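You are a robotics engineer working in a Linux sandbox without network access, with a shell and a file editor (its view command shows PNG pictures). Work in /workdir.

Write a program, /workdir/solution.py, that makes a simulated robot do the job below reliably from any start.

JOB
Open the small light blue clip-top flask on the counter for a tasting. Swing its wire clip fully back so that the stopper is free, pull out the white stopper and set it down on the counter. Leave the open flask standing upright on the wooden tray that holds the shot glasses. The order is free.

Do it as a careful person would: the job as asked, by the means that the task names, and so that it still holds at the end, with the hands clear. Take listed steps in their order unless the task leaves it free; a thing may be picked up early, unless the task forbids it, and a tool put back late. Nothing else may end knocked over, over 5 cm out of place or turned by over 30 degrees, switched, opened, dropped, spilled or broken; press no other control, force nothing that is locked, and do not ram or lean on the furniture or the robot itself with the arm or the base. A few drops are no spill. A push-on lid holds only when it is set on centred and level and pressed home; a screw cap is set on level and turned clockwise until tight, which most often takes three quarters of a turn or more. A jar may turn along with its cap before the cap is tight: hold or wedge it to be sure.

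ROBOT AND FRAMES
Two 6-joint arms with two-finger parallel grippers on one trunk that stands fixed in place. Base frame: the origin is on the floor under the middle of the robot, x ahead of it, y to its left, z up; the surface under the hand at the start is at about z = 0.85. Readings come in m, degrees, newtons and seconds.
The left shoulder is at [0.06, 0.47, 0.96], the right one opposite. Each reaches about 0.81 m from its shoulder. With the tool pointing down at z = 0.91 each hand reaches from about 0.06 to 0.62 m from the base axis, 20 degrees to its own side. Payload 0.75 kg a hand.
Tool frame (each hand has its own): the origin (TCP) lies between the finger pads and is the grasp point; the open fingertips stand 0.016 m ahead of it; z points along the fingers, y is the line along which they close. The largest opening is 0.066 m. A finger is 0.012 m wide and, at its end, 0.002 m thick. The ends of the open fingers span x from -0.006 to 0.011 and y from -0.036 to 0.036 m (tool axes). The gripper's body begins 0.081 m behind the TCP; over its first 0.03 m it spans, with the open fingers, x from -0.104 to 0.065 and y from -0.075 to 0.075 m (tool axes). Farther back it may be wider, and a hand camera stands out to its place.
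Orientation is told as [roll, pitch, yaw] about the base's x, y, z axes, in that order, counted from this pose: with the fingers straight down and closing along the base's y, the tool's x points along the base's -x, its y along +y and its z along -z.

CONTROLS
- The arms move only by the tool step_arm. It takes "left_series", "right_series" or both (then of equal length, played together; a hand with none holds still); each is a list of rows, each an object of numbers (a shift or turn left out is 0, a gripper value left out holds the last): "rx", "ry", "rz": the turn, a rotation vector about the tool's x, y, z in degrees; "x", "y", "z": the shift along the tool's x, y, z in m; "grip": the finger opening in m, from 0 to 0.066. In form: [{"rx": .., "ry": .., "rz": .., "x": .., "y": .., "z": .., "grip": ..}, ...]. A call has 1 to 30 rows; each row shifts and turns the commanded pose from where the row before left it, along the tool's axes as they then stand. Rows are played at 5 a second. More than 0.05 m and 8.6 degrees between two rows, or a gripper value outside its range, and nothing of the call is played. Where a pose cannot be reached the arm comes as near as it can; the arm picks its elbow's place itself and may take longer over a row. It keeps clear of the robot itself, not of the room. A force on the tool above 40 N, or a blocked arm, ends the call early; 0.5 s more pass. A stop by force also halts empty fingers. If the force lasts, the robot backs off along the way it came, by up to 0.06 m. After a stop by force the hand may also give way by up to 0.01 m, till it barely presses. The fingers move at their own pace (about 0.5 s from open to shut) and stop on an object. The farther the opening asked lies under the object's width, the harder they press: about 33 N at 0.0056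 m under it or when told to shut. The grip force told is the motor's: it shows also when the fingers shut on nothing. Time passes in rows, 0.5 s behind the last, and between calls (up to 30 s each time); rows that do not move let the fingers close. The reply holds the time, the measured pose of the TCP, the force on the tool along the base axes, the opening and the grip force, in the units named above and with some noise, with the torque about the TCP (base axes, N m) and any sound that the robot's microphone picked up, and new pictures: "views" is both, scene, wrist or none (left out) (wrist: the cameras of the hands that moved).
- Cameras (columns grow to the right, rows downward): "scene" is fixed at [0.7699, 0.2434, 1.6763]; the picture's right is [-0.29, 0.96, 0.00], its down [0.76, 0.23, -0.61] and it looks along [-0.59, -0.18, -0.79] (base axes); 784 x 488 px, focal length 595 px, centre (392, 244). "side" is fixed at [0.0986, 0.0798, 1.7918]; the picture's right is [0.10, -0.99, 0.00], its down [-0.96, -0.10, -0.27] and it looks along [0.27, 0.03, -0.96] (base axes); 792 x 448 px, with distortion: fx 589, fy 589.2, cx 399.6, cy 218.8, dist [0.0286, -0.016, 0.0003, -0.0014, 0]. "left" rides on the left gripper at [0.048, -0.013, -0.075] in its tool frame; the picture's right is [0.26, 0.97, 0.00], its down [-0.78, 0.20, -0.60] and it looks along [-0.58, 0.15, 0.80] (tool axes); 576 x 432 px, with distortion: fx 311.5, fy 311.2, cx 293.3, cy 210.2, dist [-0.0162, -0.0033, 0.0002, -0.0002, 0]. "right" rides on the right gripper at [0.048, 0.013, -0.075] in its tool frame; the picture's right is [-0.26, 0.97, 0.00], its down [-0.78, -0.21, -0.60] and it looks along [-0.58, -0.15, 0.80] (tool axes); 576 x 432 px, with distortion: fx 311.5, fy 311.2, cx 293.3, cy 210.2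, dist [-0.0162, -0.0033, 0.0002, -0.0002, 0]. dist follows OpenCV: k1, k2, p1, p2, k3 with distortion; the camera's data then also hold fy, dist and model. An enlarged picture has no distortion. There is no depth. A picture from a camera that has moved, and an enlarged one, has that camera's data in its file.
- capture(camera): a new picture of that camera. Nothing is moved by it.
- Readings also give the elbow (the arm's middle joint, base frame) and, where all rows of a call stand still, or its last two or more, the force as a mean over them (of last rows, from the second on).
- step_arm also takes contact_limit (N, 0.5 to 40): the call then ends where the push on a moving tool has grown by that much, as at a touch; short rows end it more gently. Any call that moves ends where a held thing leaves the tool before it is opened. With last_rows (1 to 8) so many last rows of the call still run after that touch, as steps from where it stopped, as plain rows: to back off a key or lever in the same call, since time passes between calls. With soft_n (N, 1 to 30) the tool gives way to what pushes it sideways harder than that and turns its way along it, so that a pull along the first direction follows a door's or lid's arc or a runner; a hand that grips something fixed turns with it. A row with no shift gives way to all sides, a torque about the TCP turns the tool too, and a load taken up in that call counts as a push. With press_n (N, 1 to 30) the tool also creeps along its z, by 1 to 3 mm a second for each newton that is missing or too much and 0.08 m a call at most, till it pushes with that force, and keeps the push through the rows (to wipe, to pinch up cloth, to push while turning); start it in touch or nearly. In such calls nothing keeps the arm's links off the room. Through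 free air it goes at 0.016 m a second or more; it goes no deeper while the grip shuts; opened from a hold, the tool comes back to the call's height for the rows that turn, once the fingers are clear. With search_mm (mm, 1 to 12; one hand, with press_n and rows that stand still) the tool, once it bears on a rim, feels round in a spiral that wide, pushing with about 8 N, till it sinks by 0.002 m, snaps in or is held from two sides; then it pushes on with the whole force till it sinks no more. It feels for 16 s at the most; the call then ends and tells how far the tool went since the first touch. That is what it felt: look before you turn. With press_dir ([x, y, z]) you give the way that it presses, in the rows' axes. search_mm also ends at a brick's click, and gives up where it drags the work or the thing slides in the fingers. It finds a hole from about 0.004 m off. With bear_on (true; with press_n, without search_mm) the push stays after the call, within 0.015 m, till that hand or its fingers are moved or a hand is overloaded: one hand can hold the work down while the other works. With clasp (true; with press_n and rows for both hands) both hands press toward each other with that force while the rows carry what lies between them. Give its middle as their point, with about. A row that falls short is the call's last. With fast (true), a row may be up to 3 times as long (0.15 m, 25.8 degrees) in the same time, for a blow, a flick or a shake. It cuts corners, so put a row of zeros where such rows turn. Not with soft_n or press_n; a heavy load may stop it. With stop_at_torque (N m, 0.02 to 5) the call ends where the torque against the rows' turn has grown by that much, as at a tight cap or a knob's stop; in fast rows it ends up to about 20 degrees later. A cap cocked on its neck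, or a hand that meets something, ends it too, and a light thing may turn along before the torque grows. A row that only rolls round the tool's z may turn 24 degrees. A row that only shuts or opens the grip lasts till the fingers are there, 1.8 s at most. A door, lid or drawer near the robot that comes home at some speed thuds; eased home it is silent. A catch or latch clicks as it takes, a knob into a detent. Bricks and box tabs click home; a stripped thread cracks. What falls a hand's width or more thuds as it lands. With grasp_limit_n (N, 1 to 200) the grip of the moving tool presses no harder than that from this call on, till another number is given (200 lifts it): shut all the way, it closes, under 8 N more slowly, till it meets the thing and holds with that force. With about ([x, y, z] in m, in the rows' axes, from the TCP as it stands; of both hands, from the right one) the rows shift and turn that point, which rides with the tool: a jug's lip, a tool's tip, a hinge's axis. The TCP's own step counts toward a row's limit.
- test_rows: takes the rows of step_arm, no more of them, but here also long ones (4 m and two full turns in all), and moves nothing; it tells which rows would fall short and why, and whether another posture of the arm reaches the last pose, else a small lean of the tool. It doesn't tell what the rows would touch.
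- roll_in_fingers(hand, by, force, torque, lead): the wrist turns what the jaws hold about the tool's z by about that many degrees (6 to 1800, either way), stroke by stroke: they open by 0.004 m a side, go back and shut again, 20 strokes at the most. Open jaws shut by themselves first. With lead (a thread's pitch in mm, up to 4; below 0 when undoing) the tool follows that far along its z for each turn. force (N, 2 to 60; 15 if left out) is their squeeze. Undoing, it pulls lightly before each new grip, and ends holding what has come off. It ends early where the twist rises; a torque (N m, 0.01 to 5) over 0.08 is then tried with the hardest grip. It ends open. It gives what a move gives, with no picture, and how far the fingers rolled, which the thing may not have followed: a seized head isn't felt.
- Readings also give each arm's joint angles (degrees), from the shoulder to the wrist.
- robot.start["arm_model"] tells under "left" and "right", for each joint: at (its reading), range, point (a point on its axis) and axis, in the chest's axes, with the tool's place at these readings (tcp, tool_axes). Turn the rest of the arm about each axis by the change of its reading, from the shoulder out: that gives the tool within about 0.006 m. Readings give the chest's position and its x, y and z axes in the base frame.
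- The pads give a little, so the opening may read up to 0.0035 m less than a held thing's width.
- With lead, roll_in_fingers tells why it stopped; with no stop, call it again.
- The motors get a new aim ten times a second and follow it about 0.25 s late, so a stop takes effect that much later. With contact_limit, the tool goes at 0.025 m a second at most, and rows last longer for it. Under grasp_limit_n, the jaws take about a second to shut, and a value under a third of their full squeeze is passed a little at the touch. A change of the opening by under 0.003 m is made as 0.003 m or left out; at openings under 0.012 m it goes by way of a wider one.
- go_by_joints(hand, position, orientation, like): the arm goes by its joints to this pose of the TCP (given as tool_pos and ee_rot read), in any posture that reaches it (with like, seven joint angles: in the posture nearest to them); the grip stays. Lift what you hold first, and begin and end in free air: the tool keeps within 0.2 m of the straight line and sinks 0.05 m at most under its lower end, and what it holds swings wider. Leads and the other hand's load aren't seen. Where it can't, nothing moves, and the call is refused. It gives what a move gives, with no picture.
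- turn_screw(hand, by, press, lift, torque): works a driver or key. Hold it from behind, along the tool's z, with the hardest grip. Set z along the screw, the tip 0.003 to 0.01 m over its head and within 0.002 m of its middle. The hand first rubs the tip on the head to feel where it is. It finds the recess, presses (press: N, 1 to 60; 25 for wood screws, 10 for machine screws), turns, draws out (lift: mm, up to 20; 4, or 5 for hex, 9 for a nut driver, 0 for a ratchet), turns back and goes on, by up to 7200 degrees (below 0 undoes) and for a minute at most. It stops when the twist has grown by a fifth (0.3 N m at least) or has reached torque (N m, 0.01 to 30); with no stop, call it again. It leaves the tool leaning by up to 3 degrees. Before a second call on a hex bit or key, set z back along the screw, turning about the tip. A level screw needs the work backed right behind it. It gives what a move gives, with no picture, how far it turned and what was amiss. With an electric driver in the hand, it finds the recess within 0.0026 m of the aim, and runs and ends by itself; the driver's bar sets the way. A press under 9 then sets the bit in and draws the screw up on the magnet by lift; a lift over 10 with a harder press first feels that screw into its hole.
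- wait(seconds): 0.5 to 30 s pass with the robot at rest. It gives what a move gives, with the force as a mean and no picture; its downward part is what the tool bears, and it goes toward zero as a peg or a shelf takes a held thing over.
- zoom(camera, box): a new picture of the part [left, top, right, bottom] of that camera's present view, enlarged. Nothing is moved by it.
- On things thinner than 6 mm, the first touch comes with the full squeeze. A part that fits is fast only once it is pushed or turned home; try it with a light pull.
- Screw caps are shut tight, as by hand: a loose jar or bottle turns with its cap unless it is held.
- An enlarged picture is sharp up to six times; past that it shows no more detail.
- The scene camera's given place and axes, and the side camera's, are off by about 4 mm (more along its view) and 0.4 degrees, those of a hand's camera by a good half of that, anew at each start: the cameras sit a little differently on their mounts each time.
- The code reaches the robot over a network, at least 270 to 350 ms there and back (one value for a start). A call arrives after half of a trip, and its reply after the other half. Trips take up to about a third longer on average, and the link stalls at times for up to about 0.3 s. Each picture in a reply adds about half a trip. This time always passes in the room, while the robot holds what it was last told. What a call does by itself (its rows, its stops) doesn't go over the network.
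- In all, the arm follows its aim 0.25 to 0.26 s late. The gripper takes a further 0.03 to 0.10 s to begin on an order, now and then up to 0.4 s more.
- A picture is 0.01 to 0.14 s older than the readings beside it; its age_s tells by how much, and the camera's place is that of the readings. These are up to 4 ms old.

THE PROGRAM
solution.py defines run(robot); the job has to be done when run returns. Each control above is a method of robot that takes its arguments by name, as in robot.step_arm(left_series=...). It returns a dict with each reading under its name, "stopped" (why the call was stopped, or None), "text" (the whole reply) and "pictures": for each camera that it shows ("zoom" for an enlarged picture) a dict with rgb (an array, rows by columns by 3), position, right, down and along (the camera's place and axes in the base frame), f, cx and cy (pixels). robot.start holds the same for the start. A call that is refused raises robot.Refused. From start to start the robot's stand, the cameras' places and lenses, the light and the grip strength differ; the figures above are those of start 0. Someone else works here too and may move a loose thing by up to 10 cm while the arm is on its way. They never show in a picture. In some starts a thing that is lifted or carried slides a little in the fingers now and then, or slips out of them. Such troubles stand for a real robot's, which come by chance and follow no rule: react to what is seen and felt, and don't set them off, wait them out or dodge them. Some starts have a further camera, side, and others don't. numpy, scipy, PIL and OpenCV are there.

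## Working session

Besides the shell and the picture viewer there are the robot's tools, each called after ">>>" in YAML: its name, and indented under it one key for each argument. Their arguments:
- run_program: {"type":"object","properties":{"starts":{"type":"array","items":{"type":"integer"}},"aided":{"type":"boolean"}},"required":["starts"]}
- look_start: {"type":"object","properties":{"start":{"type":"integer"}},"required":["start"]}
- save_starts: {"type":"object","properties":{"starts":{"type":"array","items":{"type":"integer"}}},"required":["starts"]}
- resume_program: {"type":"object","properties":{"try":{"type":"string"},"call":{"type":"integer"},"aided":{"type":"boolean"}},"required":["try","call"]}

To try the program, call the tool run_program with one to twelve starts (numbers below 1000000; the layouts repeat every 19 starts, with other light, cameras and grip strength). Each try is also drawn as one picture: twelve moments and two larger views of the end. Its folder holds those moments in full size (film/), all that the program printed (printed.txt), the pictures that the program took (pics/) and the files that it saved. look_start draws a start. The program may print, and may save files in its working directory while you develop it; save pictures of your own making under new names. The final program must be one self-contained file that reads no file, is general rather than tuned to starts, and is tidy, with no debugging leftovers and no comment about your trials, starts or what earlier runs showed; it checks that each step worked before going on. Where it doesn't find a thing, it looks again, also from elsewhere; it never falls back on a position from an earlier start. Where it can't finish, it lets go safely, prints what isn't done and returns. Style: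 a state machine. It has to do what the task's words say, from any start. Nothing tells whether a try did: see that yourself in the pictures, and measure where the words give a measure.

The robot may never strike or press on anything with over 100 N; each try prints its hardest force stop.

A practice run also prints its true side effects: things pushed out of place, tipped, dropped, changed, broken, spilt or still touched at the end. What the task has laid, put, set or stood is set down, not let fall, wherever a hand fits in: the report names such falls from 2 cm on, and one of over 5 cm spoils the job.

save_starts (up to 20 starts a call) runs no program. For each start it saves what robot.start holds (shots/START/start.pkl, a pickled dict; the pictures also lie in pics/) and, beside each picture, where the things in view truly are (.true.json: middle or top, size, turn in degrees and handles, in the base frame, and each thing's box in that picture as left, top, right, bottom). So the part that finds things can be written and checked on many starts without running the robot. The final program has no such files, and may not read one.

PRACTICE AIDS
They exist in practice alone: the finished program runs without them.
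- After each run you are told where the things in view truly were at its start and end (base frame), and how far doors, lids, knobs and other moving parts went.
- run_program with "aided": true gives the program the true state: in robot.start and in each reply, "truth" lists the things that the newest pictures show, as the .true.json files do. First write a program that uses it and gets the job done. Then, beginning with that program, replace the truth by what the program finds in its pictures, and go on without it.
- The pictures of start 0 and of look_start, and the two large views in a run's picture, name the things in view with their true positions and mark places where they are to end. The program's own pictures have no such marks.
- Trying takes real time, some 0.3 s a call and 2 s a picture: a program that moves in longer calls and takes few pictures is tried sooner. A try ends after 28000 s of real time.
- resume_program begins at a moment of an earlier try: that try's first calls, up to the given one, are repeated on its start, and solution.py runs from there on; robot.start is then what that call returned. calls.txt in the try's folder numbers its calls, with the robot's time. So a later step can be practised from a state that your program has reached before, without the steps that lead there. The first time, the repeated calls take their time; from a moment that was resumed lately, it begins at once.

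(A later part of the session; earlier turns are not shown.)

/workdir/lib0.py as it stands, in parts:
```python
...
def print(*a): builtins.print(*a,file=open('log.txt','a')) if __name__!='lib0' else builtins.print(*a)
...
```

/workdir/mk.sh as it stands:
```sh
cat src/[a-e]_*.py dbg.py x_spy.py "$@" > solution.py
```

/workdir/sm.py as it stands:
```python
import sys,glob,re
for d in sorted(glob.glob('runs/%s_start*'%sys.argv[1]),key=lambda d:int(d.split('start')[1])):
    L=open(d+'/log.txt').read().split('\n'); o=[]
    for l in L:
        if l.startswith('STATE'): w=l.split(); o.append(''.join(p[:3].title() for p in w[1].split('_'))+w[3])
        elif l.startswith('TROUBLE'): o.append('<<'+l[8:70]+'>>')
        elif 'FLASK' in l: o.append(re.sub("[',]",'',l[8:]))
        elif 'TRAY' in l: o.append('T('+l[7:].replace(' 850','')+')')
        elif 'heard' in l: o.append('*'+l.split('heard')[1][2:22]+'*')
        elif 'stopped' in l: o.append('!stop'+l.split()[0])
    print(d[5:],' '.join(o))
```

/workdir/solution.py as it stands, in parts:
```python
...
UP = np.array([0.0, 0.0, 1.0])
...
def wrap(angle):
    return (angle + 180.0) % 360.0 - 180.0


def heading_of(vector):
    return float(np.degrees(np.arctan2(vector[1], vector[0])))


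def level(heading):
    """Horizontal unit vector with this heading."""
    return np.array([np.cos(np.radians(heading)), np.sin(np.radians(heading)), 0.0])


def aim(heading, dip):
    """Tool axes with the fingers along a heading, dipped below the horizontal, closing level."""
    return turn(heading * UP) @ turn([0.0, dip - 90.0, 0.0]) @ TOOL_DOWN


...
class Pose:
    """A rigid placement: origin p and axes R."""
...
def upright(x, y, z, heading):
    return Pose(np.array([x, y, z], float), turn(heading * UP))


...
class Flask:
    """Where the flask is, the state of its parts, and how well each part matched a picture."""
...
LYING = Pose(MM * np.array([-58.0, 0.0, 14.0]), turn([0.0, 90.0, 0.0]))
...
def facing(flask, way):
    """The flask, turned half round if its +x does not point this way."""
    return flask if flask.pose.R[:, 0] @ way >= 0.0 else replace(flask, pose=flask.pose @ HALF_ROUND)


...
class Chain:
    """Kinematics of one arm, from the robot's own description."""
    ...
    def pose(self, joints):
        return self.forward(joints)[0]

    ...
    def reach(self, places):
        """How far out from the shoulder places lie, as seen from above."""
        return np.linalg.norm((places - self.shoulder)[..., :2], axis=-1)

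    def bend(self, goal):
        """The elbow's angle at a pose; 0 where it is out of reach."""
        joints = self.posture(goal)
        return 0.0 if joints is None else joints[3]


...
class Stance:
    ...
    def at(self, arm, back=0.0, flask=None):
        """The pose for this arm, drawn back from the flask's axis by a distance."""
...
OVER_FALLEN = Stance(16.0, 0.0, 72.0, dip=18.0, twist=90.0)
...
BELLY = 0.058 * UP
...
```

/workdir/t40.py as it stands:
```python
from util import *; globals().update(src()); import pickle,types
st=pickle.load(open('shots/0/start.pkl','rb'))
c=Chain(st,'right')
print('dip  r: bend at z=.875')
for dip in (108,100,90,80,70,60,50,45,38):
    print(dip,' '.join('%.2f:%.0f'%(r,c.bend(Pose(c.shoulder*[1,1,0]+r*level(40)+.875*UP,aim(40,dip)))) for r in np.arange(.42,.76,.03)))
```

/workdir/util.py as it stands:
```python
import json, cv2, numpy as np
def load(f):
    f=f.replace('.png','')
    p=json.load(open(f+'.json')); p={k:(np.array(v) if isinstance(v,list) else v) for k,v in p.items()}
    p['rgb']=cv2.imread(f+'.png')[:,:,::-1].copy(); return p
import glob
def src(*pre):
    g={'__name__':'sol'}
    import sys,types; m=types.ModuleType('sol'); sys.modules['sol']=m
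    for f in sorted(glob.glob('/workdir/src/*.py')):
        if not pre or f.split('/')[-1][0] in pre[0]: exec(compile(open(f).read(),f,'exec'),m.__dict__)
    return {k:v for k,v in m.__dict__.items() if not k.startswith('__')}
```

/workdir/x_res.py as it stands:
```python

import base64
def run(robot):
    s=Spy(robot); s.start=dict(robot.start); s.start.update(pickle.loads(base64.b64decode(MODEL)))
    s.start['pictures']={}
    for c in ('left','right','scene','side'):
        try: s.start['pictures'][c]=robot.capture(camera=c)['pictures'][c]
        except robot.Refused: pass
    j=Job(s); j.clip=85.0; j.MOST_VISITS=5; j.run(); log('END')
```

>>> run_program:
  starts: [76,77,78,79,80,81,82,83,84,85,86,87]

```text
start 76: the program ran to its end; ended at 327 s after 208 calls; force stops 0; side effects: none; picture: runs/050_start76/film.png
truly, at the start (base frame, m): wire clip middle [0.39, -0.06, 0.988], turned to 0.0 degrees (shut 0.0, open 85.0); blue clip top flask middle [0.386, -0.06, 0.92], turned -90.0 degrees; wooden tray middle [0.43, 0.2, 0.881], turned -90.0 degrees; bottle stopper middle [0.39, -0.06, 0.991], turned -90.0 degrees; kitchen scale tare button middle [0.504, -0.805, 0.869], slid to -0.0 (shut 0.0, open 0.002); shot glass middle [0.39, 0.31, 0.889], turned -90.0 degrees; ceramic tasting cup middle [0.53, -0.6, 0.879], turned -90.0 degrees; kitchen scale middle [0.59, -0.75, 0.859], turned -90.0 degrees; shot glass middle [0.49, 0.31, 0.889], turned -90.0 degrees; funnel middle [0.53, -0.96, 0.912], turned -60.0 degrees; certificate card middle [0.55, -0.5, 0.85], its own corners [[0.508, -0.439, 0.85], [0.516, -0.566, 0.85], [0.592, -0.561, 0.85], [0.583, -0.434, 0.85]], 100% lying open; screw cap middle [0.53, -1.1,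 1.01], turned -90.0 degrees
truly, at the end (base frame, m): wire clip middle [0.386, 0.145, 0.975], turned to 84.7 degrees (shut 0.0, open 85.0); blue clip top flask middle [0.405, 0.154, 0.929], turned -64.0 degrees; wooden tray middle [0.43, 0.2, 0.881], turned -90.0 degrees; shot glass middle [0.39, 0.31, 0.889], turned -90.0 degrees; shot glass middle [0.49, 0.31, 0.889], turned -90.0 degrees; certificate card middle [0.53, -0.36, 0.85], its own corners [[0.499, -0.293, 0.85], [0.485, -0.419, 0.85], [0.561, -0.427, 0.85], [0.574, -0.301, 0.85]], 100% lying open; bottle stopper middle [0.442, -0.045, 0.858], turned -77.0 degrees; top base unit drawer middle [0.429, -0.405, 0.735], slid to 0.0 (shut 0.0, open 0.475); certificate card middle [0.55, -0.5, 0.85], its own corners [[0.508, -0.439, 0.85], [0.516, -0.566, 0.85], [0.592, -0.561, 0.85], [0.583, -0.434, 0.85]], 100% lying open
truly, parts that move: wire clip turns from 0 (shut) to 85 (open) degrees: 0 at the start, 0 to 85 on the way, 84.7 at the end; kitchen scale tare button slides from 0 (shut) to 2 (open) mm: -0 at the start, -0 to -0 on the way, -0 at the end; top base unit drawer slides from 0 (shut) to 475 (open) mm: 0 at the start, 0 to 0 on the way, 0 at the end

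start 77: the program ran to its end; ended at 1075 s after 648 calls; force stops 0; side effects: none; picture: runs/050_start77/film.png
truly, at the start (base frame, m): wire clip middle [0.49, -0.01, 0.988], turned to 0.0 degrees (shut 0.0, open 85.0); blue clip top flask middle [0.486, -0.01, 0.92], turned -90.0 degrees; wooden tray middle [0.53, 0.25, 0.881], turned -90.0 degrees; bottle stopper middle [0.49, -0.01, 0.991], turned -90.0 degrees; shot glass middle [0.49, 0.36, 0.889], turned -90.0 degrees; shot glass middle [0.59, 0.36, 0.889], turned -90.0 degrees
truly, at the end (base frame, m): wire clip middle [0.454, 0.15, 0.975], turned to 84.8 degrees (shut 0.0, open 85.0); blue clip top flask middle [0.472, 0.158, 0.929], turned -67.0 degrees; wooden tray middle [0.53, 0.25, 0.881], turned -90.0 degrees; shot glass middle [0.49, 0.36, 0.889], turned -90.0 degrees; bottle stopper middle [0.443, -0.055, 0.858], turned -71.0 degrees; shot glass middle [0.59, 0.36, 0.889], turned -90.0 degrees; certificate card middle [0.63, -0.31, 0.85], its own corners [[0.599, -0.243, 0.85], [0.585, -0.369, 0.85], [0.661, -0.377, 0.85], [0.674, -0.251, 0.85]], 100% lying open
truly, parts that move: wire clip turns from 0 (shut) to 85 (open) degrees: 0 at the start, 0 to 85 on the way, 84.8 at the end; top base unit drawer slides from 0 (shut) to 475 (open) mm: 0 at the start, 0 to 0 on the way, 0 at the end

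start 78: the program ran to its end; ended at 312 s after 211 calls; force stops 0; side effects: none; picture: runs/050_start78/film.png
truly, at the start (base frame, m): wire clip middle [0.44, -0.06, 0.988], turned to 0.0 degrees (shut 0.0, open 85.0); blue clip top flask middle [0.436, -0.06, 0.92], turned -90.0 degrees; wooden tray middle [0.48, 0.2, 0.881], turned -90.0 degrees; bottle stopper middle [0.44, -0.06, 0.991], turned -90.0 degrees; shot glass middle [0.44, 0.31, 0.889], turned -90.0 degrees; certificate card middle [0.58, -0.36, 0.85], its own corners [[0.549, -0.293, 0.85], [0.536, -0.419, 0.85], [0.611, -0.427, 0.85], [0.624, -0.301, 0.85]], 100% lying open; shot glass middle [0.54, 0.31, 0.889], turned -90.0 degrees
truly, at the end (base frame, m): wire clip middle [0.425, 0.124, 0.975], turned to 84.9 degrees (shut 0.0, open 85.0); blue clip top flask middle [0.443, 0.134, 0.929], turned -62.0 degrees; wooden tray middle [0.48, 0.2, 0.881], turned -90.0 degrees; shot glass middle [0.44, 0.31, 0.889], turned -90.0 degrees; shot glass middle [0.54, 0.31, 0.889], turned -90.0 degrees; bottle stopper middle [0.391, -0.038, 0.858], turned -66.0 degrees; certificate card middle [0.58, -0.36, 0.85], its own corners [[0.549, -0.293, 0.85], [0.536, -0.419, 0.85], [0.611, -0.427, 0.85], [0.624, -0.301, 0.85]], 100% lying open
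truly, parts that move: wire clip turns from 0 (shut) to 85 (open) degrees: 0 at the start, 0 to 85 on the way, 84.9 at the end

start 79: the program ran to its end; ended at 326 s after 207 calls; force stops 0; side effects: none; picture: runs/050_start79/film.png
truly, at the start (base frame, m): wire clip middle [0.39, -0.06, 0.988], turned to 0.0 degrees (shut 0.0, open 85.0); blue clip top flask middle [0.386, -0.06, 0.92], turned -90.0 degrees; wooden tray middle [0.43, 0.2, 0.881], turned -90.0 degrees; bottle stopper middle [0.39, -0.06, 0.991], turned -90.0 degrees; shot glass middle [0.39, 0.31, 0.889], turned -90.0 degrees; shot glass middle [0.49, 0.31, 0.889], turned -90.0 degrees; certificate card middle [0.53, -0.36, 0.85], its own corners [[0.499, -0.293, 0.85], [0.485, -0.419, 0.85], [0.561, -0.427, 0.85], [0.574, -0.301, 0.85]], 100% lying open
truly, at the end (base frame, m): wire clip middle [0.389, 0.138, 0.975], turned to 85.0 degrees (shut 0.0, open 85.0); blue clip top flask middle [0.408, 0.146, 0.929], turned -69.0 degrees; wooden tray middle [0.43, 0.2, 0.881], turned -90.0 degrees; shot glass middle [0.39, 0.31, 0.889], turned -90.0 degrees; shot glass middle [0.49, 0.31, 0.889], turned -90.0 degrees; bottle stopper middle [0.453, -0.069, 0.858], turned -82.0 degrees; certificate card middle [0.53, -0.36, 0.85], its own corners [[0.499, -0.293, 0.85], [0.485, -0.419, 0.85], [0.561, -0.427, 0.85], [0.574, -0.301, 0.85]], 100% lying open; top base unit drawer middle [0.429, -0.405, 0.735], slid to 0.0 (shut 0.0, open 0.475); certificate card middle [0.55, -0.5, 0.85], its own corners [[0.508, -0.439, 0.85], [0.516, -0.566, 0.85], [0.592, -0.561, 0.85], [0.583, -0.434, 0.85]], 100% lying open
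truly, parts that move: wire clip turns from 0 (shut) to 85 (open) degrees: 0 at the start, 0 to 85 on the way, 85 at the end; top base unit drawer slides from 0 (shut) to 475 (open) mm: 0 at the start, 0 to 0 on the way, 0 at the end; second base unit drawer slides from 0 (shut) to 475 (open) mm: 0 at the start, 0 to 0 on the way, 0 at the end

start 80: the program ran to its end; ended at 386 s after 258 calls; force stops 0; side effects: flask blue tipped; flask blue was dropped, not set down; picture: runs/050_start80/film.png
truly, at the start (base frame, m): wire clip middle [0.49, -0.01, 0.988], turned to 0.0 degrees (shut 0.0, open 85.0); blue clip top flask middle [0.486, -0.01, 0.92], turned -90.0 degrees; wooden tray middle [0.53, 0.25, 0.881], turned -90.0 degrees; bottle stopper middle [0.49, -0.01, 0.991], turned -90.0 degrees; shot glass middle [0.49, 0.36, 0.889], turned -90.0 degrees; shot glass middle [0.59, 0.36, 0.889], turned -90.0 degrees
truly, at the end (base frame, m): wire clip middle [0.6, 0.002, 0.866], turned to 5.9 degrees (shut 0.0, open 85.0); blue clip top flask middle [0.537, 0.025, 0.864], turned 69.0 degrees; wooden tray middle [0.53, 0.25, 0.881], turned -90.0 degrees; shot glass middle [0.49, 0.36, 0.889], turned -90.0 degrees; shot glass middle [0.59, 0.36, 0.889], turned -90.0 degrees; certificate card middle [0.63, -0.31, 0.85], its own corners [[0.599, -0.243, 0.85], [0.586, -0.369, 0.85], [0.661, -0.377, 0.85], [0.674, -0.251, 0.85]], 100% lying open
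truly, parts that move: wire clip turns from 0 (shut) to 85 (open) degrees: 0 at the start, 0 to 85 on the way, 5.9 at the end; top base unit drawer slides from 0 (shut) to 475 (open) mm: 0 at the start, 0 to 0 on the way, 0 at the end
Not finished (the fallen flask is out of reach): the stopper is not out; the stopper is not seen on the counter; the open flask is not left standing on the tray

start 81: the program ran to its end; ended at 319 s after 211 calls; force stops 0; side effects: none; picture: runs/050_start81/film.png
truly, at the start (base frame, m): wire clip middle [0.44, -0.06, 0.988], turned to 0.0 degrees (shut 0.0, open 85.0); blue clip top flask middle [0.436, -0.06, 0.92], turned -90.0 degrees; wooden tray middle [0.48, 0.2, 0.881], turned -90.0 degrees; bottle stopper middle [0.44, -0.06, 0.991], turned -90.0 degrees; shot glass middle [0.44, 0.31, 0.889], turned -90.0 degrees; shot glass middle [0.54, 0.31, 0.889], turned -90.0 degrees
truly, at the end (base frame, m): wire clip middle [0.427, 0.126, 0.975], turned to 85.0 degrees (shut 0.0, open 85.0); blue clip top flask middle [0.446, 0.134, 0.929], turned -67.0 degrees; wooden tray middle [0.48, 0.2, 0.881], turned -90.0 degrees; shot glass middle [0.44, 0.31, 0.889], turned -90.0 degrees; shot glass middle [0.54, 0.31, 0.889], turned -90.0 degrees; bottle stopper middle [0.389, -0.038, 0.858], turned -70.0 degrees; certificate card middle [0.58, -0.36, 0.85], its own corners [[0.549, -0.293, 0.85], [0.536, -0.419, 0.85], [0.611, -0.427, 0.85], [0.624, -0.301, 0.85]], 100% lying open
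truly, parts that move: wire clip turns from 0 (shut) to 85 (open) degrees: 0 at the start, 0 to 85 on the way, 85 at the end; top base unit drawer slides from 0 (shut) to 475 (open) mm: 0 at the start, 0 to 0 on the way, 0 at the end

start 82: the program ran to its end; ended at 308 s after 198 calls; force stops 0; side effects: none; picture: runs/050_start82/film.png
truly, at the start (base frame, m): wire clip middle [0.39, -0.06, 0.988], turned to 0.0 degrees (shut 0.0, open 85.0); blue clip top flask middle [0.386, -0.06, 0.92], turned -90.0 degrees; wooden tray middle [0.43, 0.2, 0.881], turned -90.0 degrees; bottle stopper middle [0.39, -0.06, 0.991], turned -90.0 degrees; shot glass middle [0.39, 0.31, 0.889], turned -90.0 degrees; shot glass middle [0.49, 0.31, 0.889], turned -90.0 degrees
truly, at the end (base frame, m): wire clip middle [0.387, 0.14, 0.975], turned to 84.6 degrees (shut 0.0, open 85.0); blue clip top flask middle [0.405, 0.148, 0.929], turned -66.0 degrees; wooden tray middle [0.43, 0.2, 0.881], turned -90.0 degrees; shot glass middle [0.39, 0.31, 0.889], turned -90.0 degrees; shot glass middle [0.49, 0.31, 0.889], turned -90.0 degrees; certificate card middle [0.53, -0.36, 0.85], its own corners [[0.499, -0.293, 0.85], [0.485, -0.419, 0.85], [0.561, -0.427, 0.85], [0.574, -0.301, 0.85]], 100% lying open; bottle stopper middle [0.457, -0.05, 0.858], turned -76.0 degrees; certificate card middle [0.55, -0.5, 0.85], its own corners [[0.508, -0.439, 0.85], [0.516, -0.566, 0.85], [0.592, -0.561, 0.85], [0.583, -0.434, 0.85]], 100% lying open
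truly, parts that move: wire clip turns from 0 (shut) to 85 (open) degrees: 0 at the start, 0 to 85 on the way, 84.6 at the end

start 83: the program ran to its end; ended at 373 s after 249 calls; force stops 0; side effects: none; picture: runs/050_start83/film.png
truly, at the start (base frame, m): wire clip middle [0.49, -0.01, 0.988], turned to 0.0 degrees (shut 0.0, open 85.0); blue clip top flask middle [0.486, -0.01, 0.92], turned -90.0 degrees; wooden tray middle [0.53, 0.25, 0.881], turned -90.0 degrees; bottle stopper middle [0.49, -0.01, 0.991], turned -90.0 degrees; kitchen scale tare button middle [0.604, -0.755, 0.869], slid to -0.0 (shut 0.0, open 0.002); ceramic tasting cup middle [0.63, -0.55, 0.879], turned -90.0 degrees; shot glass middle [0.49, 0.36, 0.889], turned -90.0 degrees; funnel middle [0.63, -0.91, 0.912], turned -60.0 degrees; kitchen scale middle [0.69, -0.7, 0.859], turned -90.0 degrees
truly, at the end (base frame, m): wire clip middle [0.455, 0.149, 0.975], turned to 84.3 degrees (shut 0.0, open 85.0); blue clip top flask middle [0.473, 0.158, 0.929], turned -63.0 degrees; wooden tray middle [0.53, 0.25, 0.881], turned -90.0 degrees; shot glass middle [0.49, 0.36, 0.889], turned -90.0 degrees; bottle stopper middle [0.422, -0.037, 0.858], turned -67.0 degrees; shot glass middle [0.59, 0.36, 0.889], turned -90.0 degrees; certificate card middle [0.63, -0.31, 0.85], its own corners [[0.599, -0.243, 0.85], [0.586, -0.369, 0.85], [0.661, -0.377, 0.85], [0.674, -0.251, 0.85]], 100% lying open
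truly, parts that move: wire clip turns from 0 (shut) to 85 (open) degrees: 0 at the start, 0 to 85 on the way, 84.3 at the end; kitchen scale tare button slides from 0 (shut) to 2 (open) mm: -0 at the start, -0 to -0 on the way, -0 at the end

start 84: the program ran to its end; ended at 316 s after 203 calls; force stops 0; side effects: none; picture: runs/050_start84/film.png
truly, at the start (base frame, m): wire clip middle [0.44, -0.06, 0.988], turned to 0.0 degrees (shut 0.0, open 85.0); blue clip top flask middle [0.436, -0.06, 0.92], turned -90.0 degrees; wooden tray middle [0.48, 0.2, 0.881], turned -90.0 degrees; bottle stopper middle [0.44, -0.06, 0.991], turned -90.0 degrees; kitchen scale tare button middle [0.554, -0.805, 0.869], slid to -0.0 (shut 0.0, open 0.002); shot glass middle [0.44, 0.31, 0.889], turned -90.0 degrees; ceramic tasting cup middle [0.58, -0.6, 0.879], turned -90.0 degrees; kitchen scale middle [0.64, -0.75, 0.859], turned -90.0 degrees; funnel middle [0.58, -0.96, 0.912], turned -60.0 degrees; shot glass middle [0.54, 0.31, 0.889], turned -90.0 degrees; certificate card middle [0.6, -0.5, 0.85], its own corners [[0.558, -0.439, 0.85], [0.566, -0.566, 0.85], [0.642, -0.561, 0.85], [0.633, -0.434, 0.85]], 100% lying open
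truly, at the end (base frame, m): wire clip middle [0.416, 0.131, 0.975], turned to 84.8 degrees (shut 0.0, open 85.0); blue clip top flask middle [0.436, 0.136, 0.929], turned -77.0 degrees; wooden tray middle [0.48, 0.2, 0.881], turned -90.0 degrees; shot glass middle [0.44, 0.31, 0.889], turned -90.0 degrees; shot glass middle [0.54, 0.31, 0.889], turned -90.0 degrees; bottle stopper middle [0.408, -0.056, 0.858], turned -78.0 degrees; certificate card middle [0.58, -0.36, 0.85], its own corners [[0.549, -0.293, 0.85], [0.535, -0.419, 0.85], [0.611, -0.427, 0.85], [0.624, -0.301, 0.85]], 100% lying open; top base unit drawer middle [0.479, -0.405, 0.735], slid to 0.0 (shut 0.0, open 0.475)
truly, parts that move: wire clip turns from 0 (shut) to 85 (open) degrees: 0 at the start, 0 to 85 on the way, 84.8 at the end; kitchen scale tare button slides from 0 (shut) to 2 (open) mm: -0 at the start, -0 to -0 on the way, -0 at the end; top base unit drawer slides from 0 (shut) to 475 (open) mm: 0 at the start, 0 to 0 on the way, 0 at the end; second base unit drawer slides from 0 (shut) to 475 (open) mm: 0 at the start, 0 to 0 on the way, 0 at the end

start 85: the program ran to its end; ended at 355 s after 240 calls; force stops 0; side effects: none; picture: runs/050_start85/film.png
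truly, at the start (base frame, m): wire clip middle [0.49, -0.01, 0.988], turned to 0.0 degrees (shut 0.0, open 85.0); blue clip top flask middle [0.486, -0.01, 0.92], turned -90.0 degrees; wooden tray middle [0.53, 0.25, 0.881], turned -90.0 degrees; bottle stopper middle [0.49, -0.01, 0.991], turned -90.0 degrees; shot glass middle [0.49, 0.36, 0.889], turned -90.0 degrees
truly, at the end (base frame, m): wire clip middle [0.46, 0.146, 0.975], turned to 84.4 degrees (shut 0.0, open 85.0); blue clip top flask middle [0.477, 0.157, 0.929], turned -59.0 degrees; wooden tray middle [0.53, 0.25, 0.881], turned -90.0 degrees; shot glass middle [0.49, 0.36, 0.889], turned -90.0 degrees; bottle stopper middle [0.422, -0.041, 0.858], turned -66.0 degrees; shot glass middle [0.59, 0.36, 0.889], turned -90.0 degrees; certificate card middle [0.63, -0.31, 0.85], its own corners [[0.599, -0.243, 0.85], [0.586, -0.369, 0.85], [0.661, -0.377, 0.85], [0.674, -0.251, 0.85]], 100% lying open
truly, parts that move: wire clip turns from 0 (shut) to 85 (open) degrees: 0 at the start, 0 to 85 on the way, 84.4 at the end; top base unit drawer slides from 0 (shut) to 475 (open) mm: 0 at the start, 0 to 0 on the way, 0 at the end

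start 86: the program ran to its end; ended at 526 s after 353 calls; force stops 0; side effects: none; picture: runs/050_start86/film.png
truly, at the start (base frame, m): wire clip middle [0.44, -0.06, 0.988], turned to 0.0 degrees (shut 0.0, open 85.0); blue clip top flask middle [0.436, -0.06, 0.92], turned -90.0 degrees; wooden tray middle [0.48, 0.2, 0.881], turned -90.0 degrees; bottle stopper middle [0.44, -0.06, 0.991], turned -90.0 degrees; shot glass middle [0.44, 0.31, 0.889], turned -90.0 degrees; shot glass middle [0.54, 0.31, 0.889], turned -90.0 degrees; ceramic tasting cup middle [0.58, -0.6, 0.879], turned -90.0 degrees; kitchen scale tare button middle [0.554, -0.805, 0.869], slid to -0.0 (shut 0.0, open 0.002)
truly, at the end (base frame, m): wire clip middle [0.414, 0.13, 0.975], turned to 83.8 degrees (shut 0.0, open 85.0); blue clip top flask middle [0.433, 0.137, 0.929], turned -68.0 degrees; wooden tray middle [0.48, 0.2, 0.881], turned -90.0 degrees; shot glass middle [0.44, 0.31, 0.889], turned -90.0 degrees; shot glass middle [0.54, 0.31, 0.889], turned -90.0 degrees; bottle stopper middle [0.413, -0.055, 0.858], turned -73.0 degrees; certificate card middle [0.58, -0.36, 0.85], its own corners [[0.549, -0.293, 0.85], [0.536, -0.419, 0.85], [0.611, -0.427, 0.85], [0.624, -0.301, 0.85]], 100% lying open; top base unit drawer middle [0.479, -0.405, 0.735], slid to 0.0 (shut 0.0, open 0.475)
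truly, parts that move: wire clip turns from 0 (shut) to 85 (open) degrees: 0 at the start, 0 to 85 on the way, 83.8 at the end; kitchen scale tare button slides from 0 (shut) to 2 (open) mm: -0 at the start, -0 to -0 on the way, -0 at the end; top base unit drawer slides from 0 (shut) to 475 (open) mm: 0 at the start, 0 to 0 on the way, 0 at the end; second base unit drawer slides from 0 (shut) to 475 (open) mm: 0 at the start, 0 to 0 on the way, 0 at the end

start 87: the program ran to its end; ended at 299 s after 201 calls; force stops 0; side effects: none; picture: runs/050_start87/film.png
truly, at the start (base frame, m): wire clip middle [0.44, -0.06, 0.988], turned to 0.0 degrees (shut 0.0, open 85.0); blue clip top flask middle [0.436, -0.06, 0.92], turned -90.0 degrees; wooden tray middle [0.48, 0.2, 0.881], turned -90.0 degrees; bottle stopper middle [0.44, -0.06, 0.991], turned -90.0 degrees; shot glass middle [0.44, 0.31, 0.889], turned -90.0 degrees; shot glass middle [0.54, 0.31, 0.889], turned -90.0 degrees
truly, at the end (base frame, m): wire clip middle [0.427, 0.119, 0.975], turned to 85.0 degrees (shut 0.0, open 85.0); blue clip top flask middle [0.446, 0.125, 0.929], turned -75.0 degrees; wooden tray middle [0.48, 0.2, 0.881], turned -90.0 degrees; shot glass middle [0.44, 0.31, 0.889], turned -90.0 degrees; shot glass middle [0.54, 0.31, 0.889], turned -90.0 degrees; bottle stopper middle [0.411, -0.045, 0.858], turned -77.0 degrees; certificate card middle [0.58, -0.36, 0.85], its own corners [[0.549, -0.293, 0.85], [0.535, -0.419, 0.85], [0.611, -0.427, 0.85], [0.624, -0.301, 0.85]], 100% lying open; top base unit drawer middle [0.479, -0.405, 0.735], slid to 0.0 (shut 0.0, open 0.475)
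truly, parts that move: wire clip turns from 0 (shut) to 85 (open) degrees: 0 at the start, 0 to 85 on the way, 85 at the end; top base unit drawer slides from 0 (shut) to 475 (open) mm: 0 at the start, 0 to 0 on the way, 0 at the end; base unit door turns from 0 (shut) to 108 (open) degrees: 0 at the start, 0 to 0 on the way, 0 at the end; second base unit drawer slides from 0 (shut) to 475 (open) mm: 0 at the start, 0 to 0 on the way, 0 at the end
```

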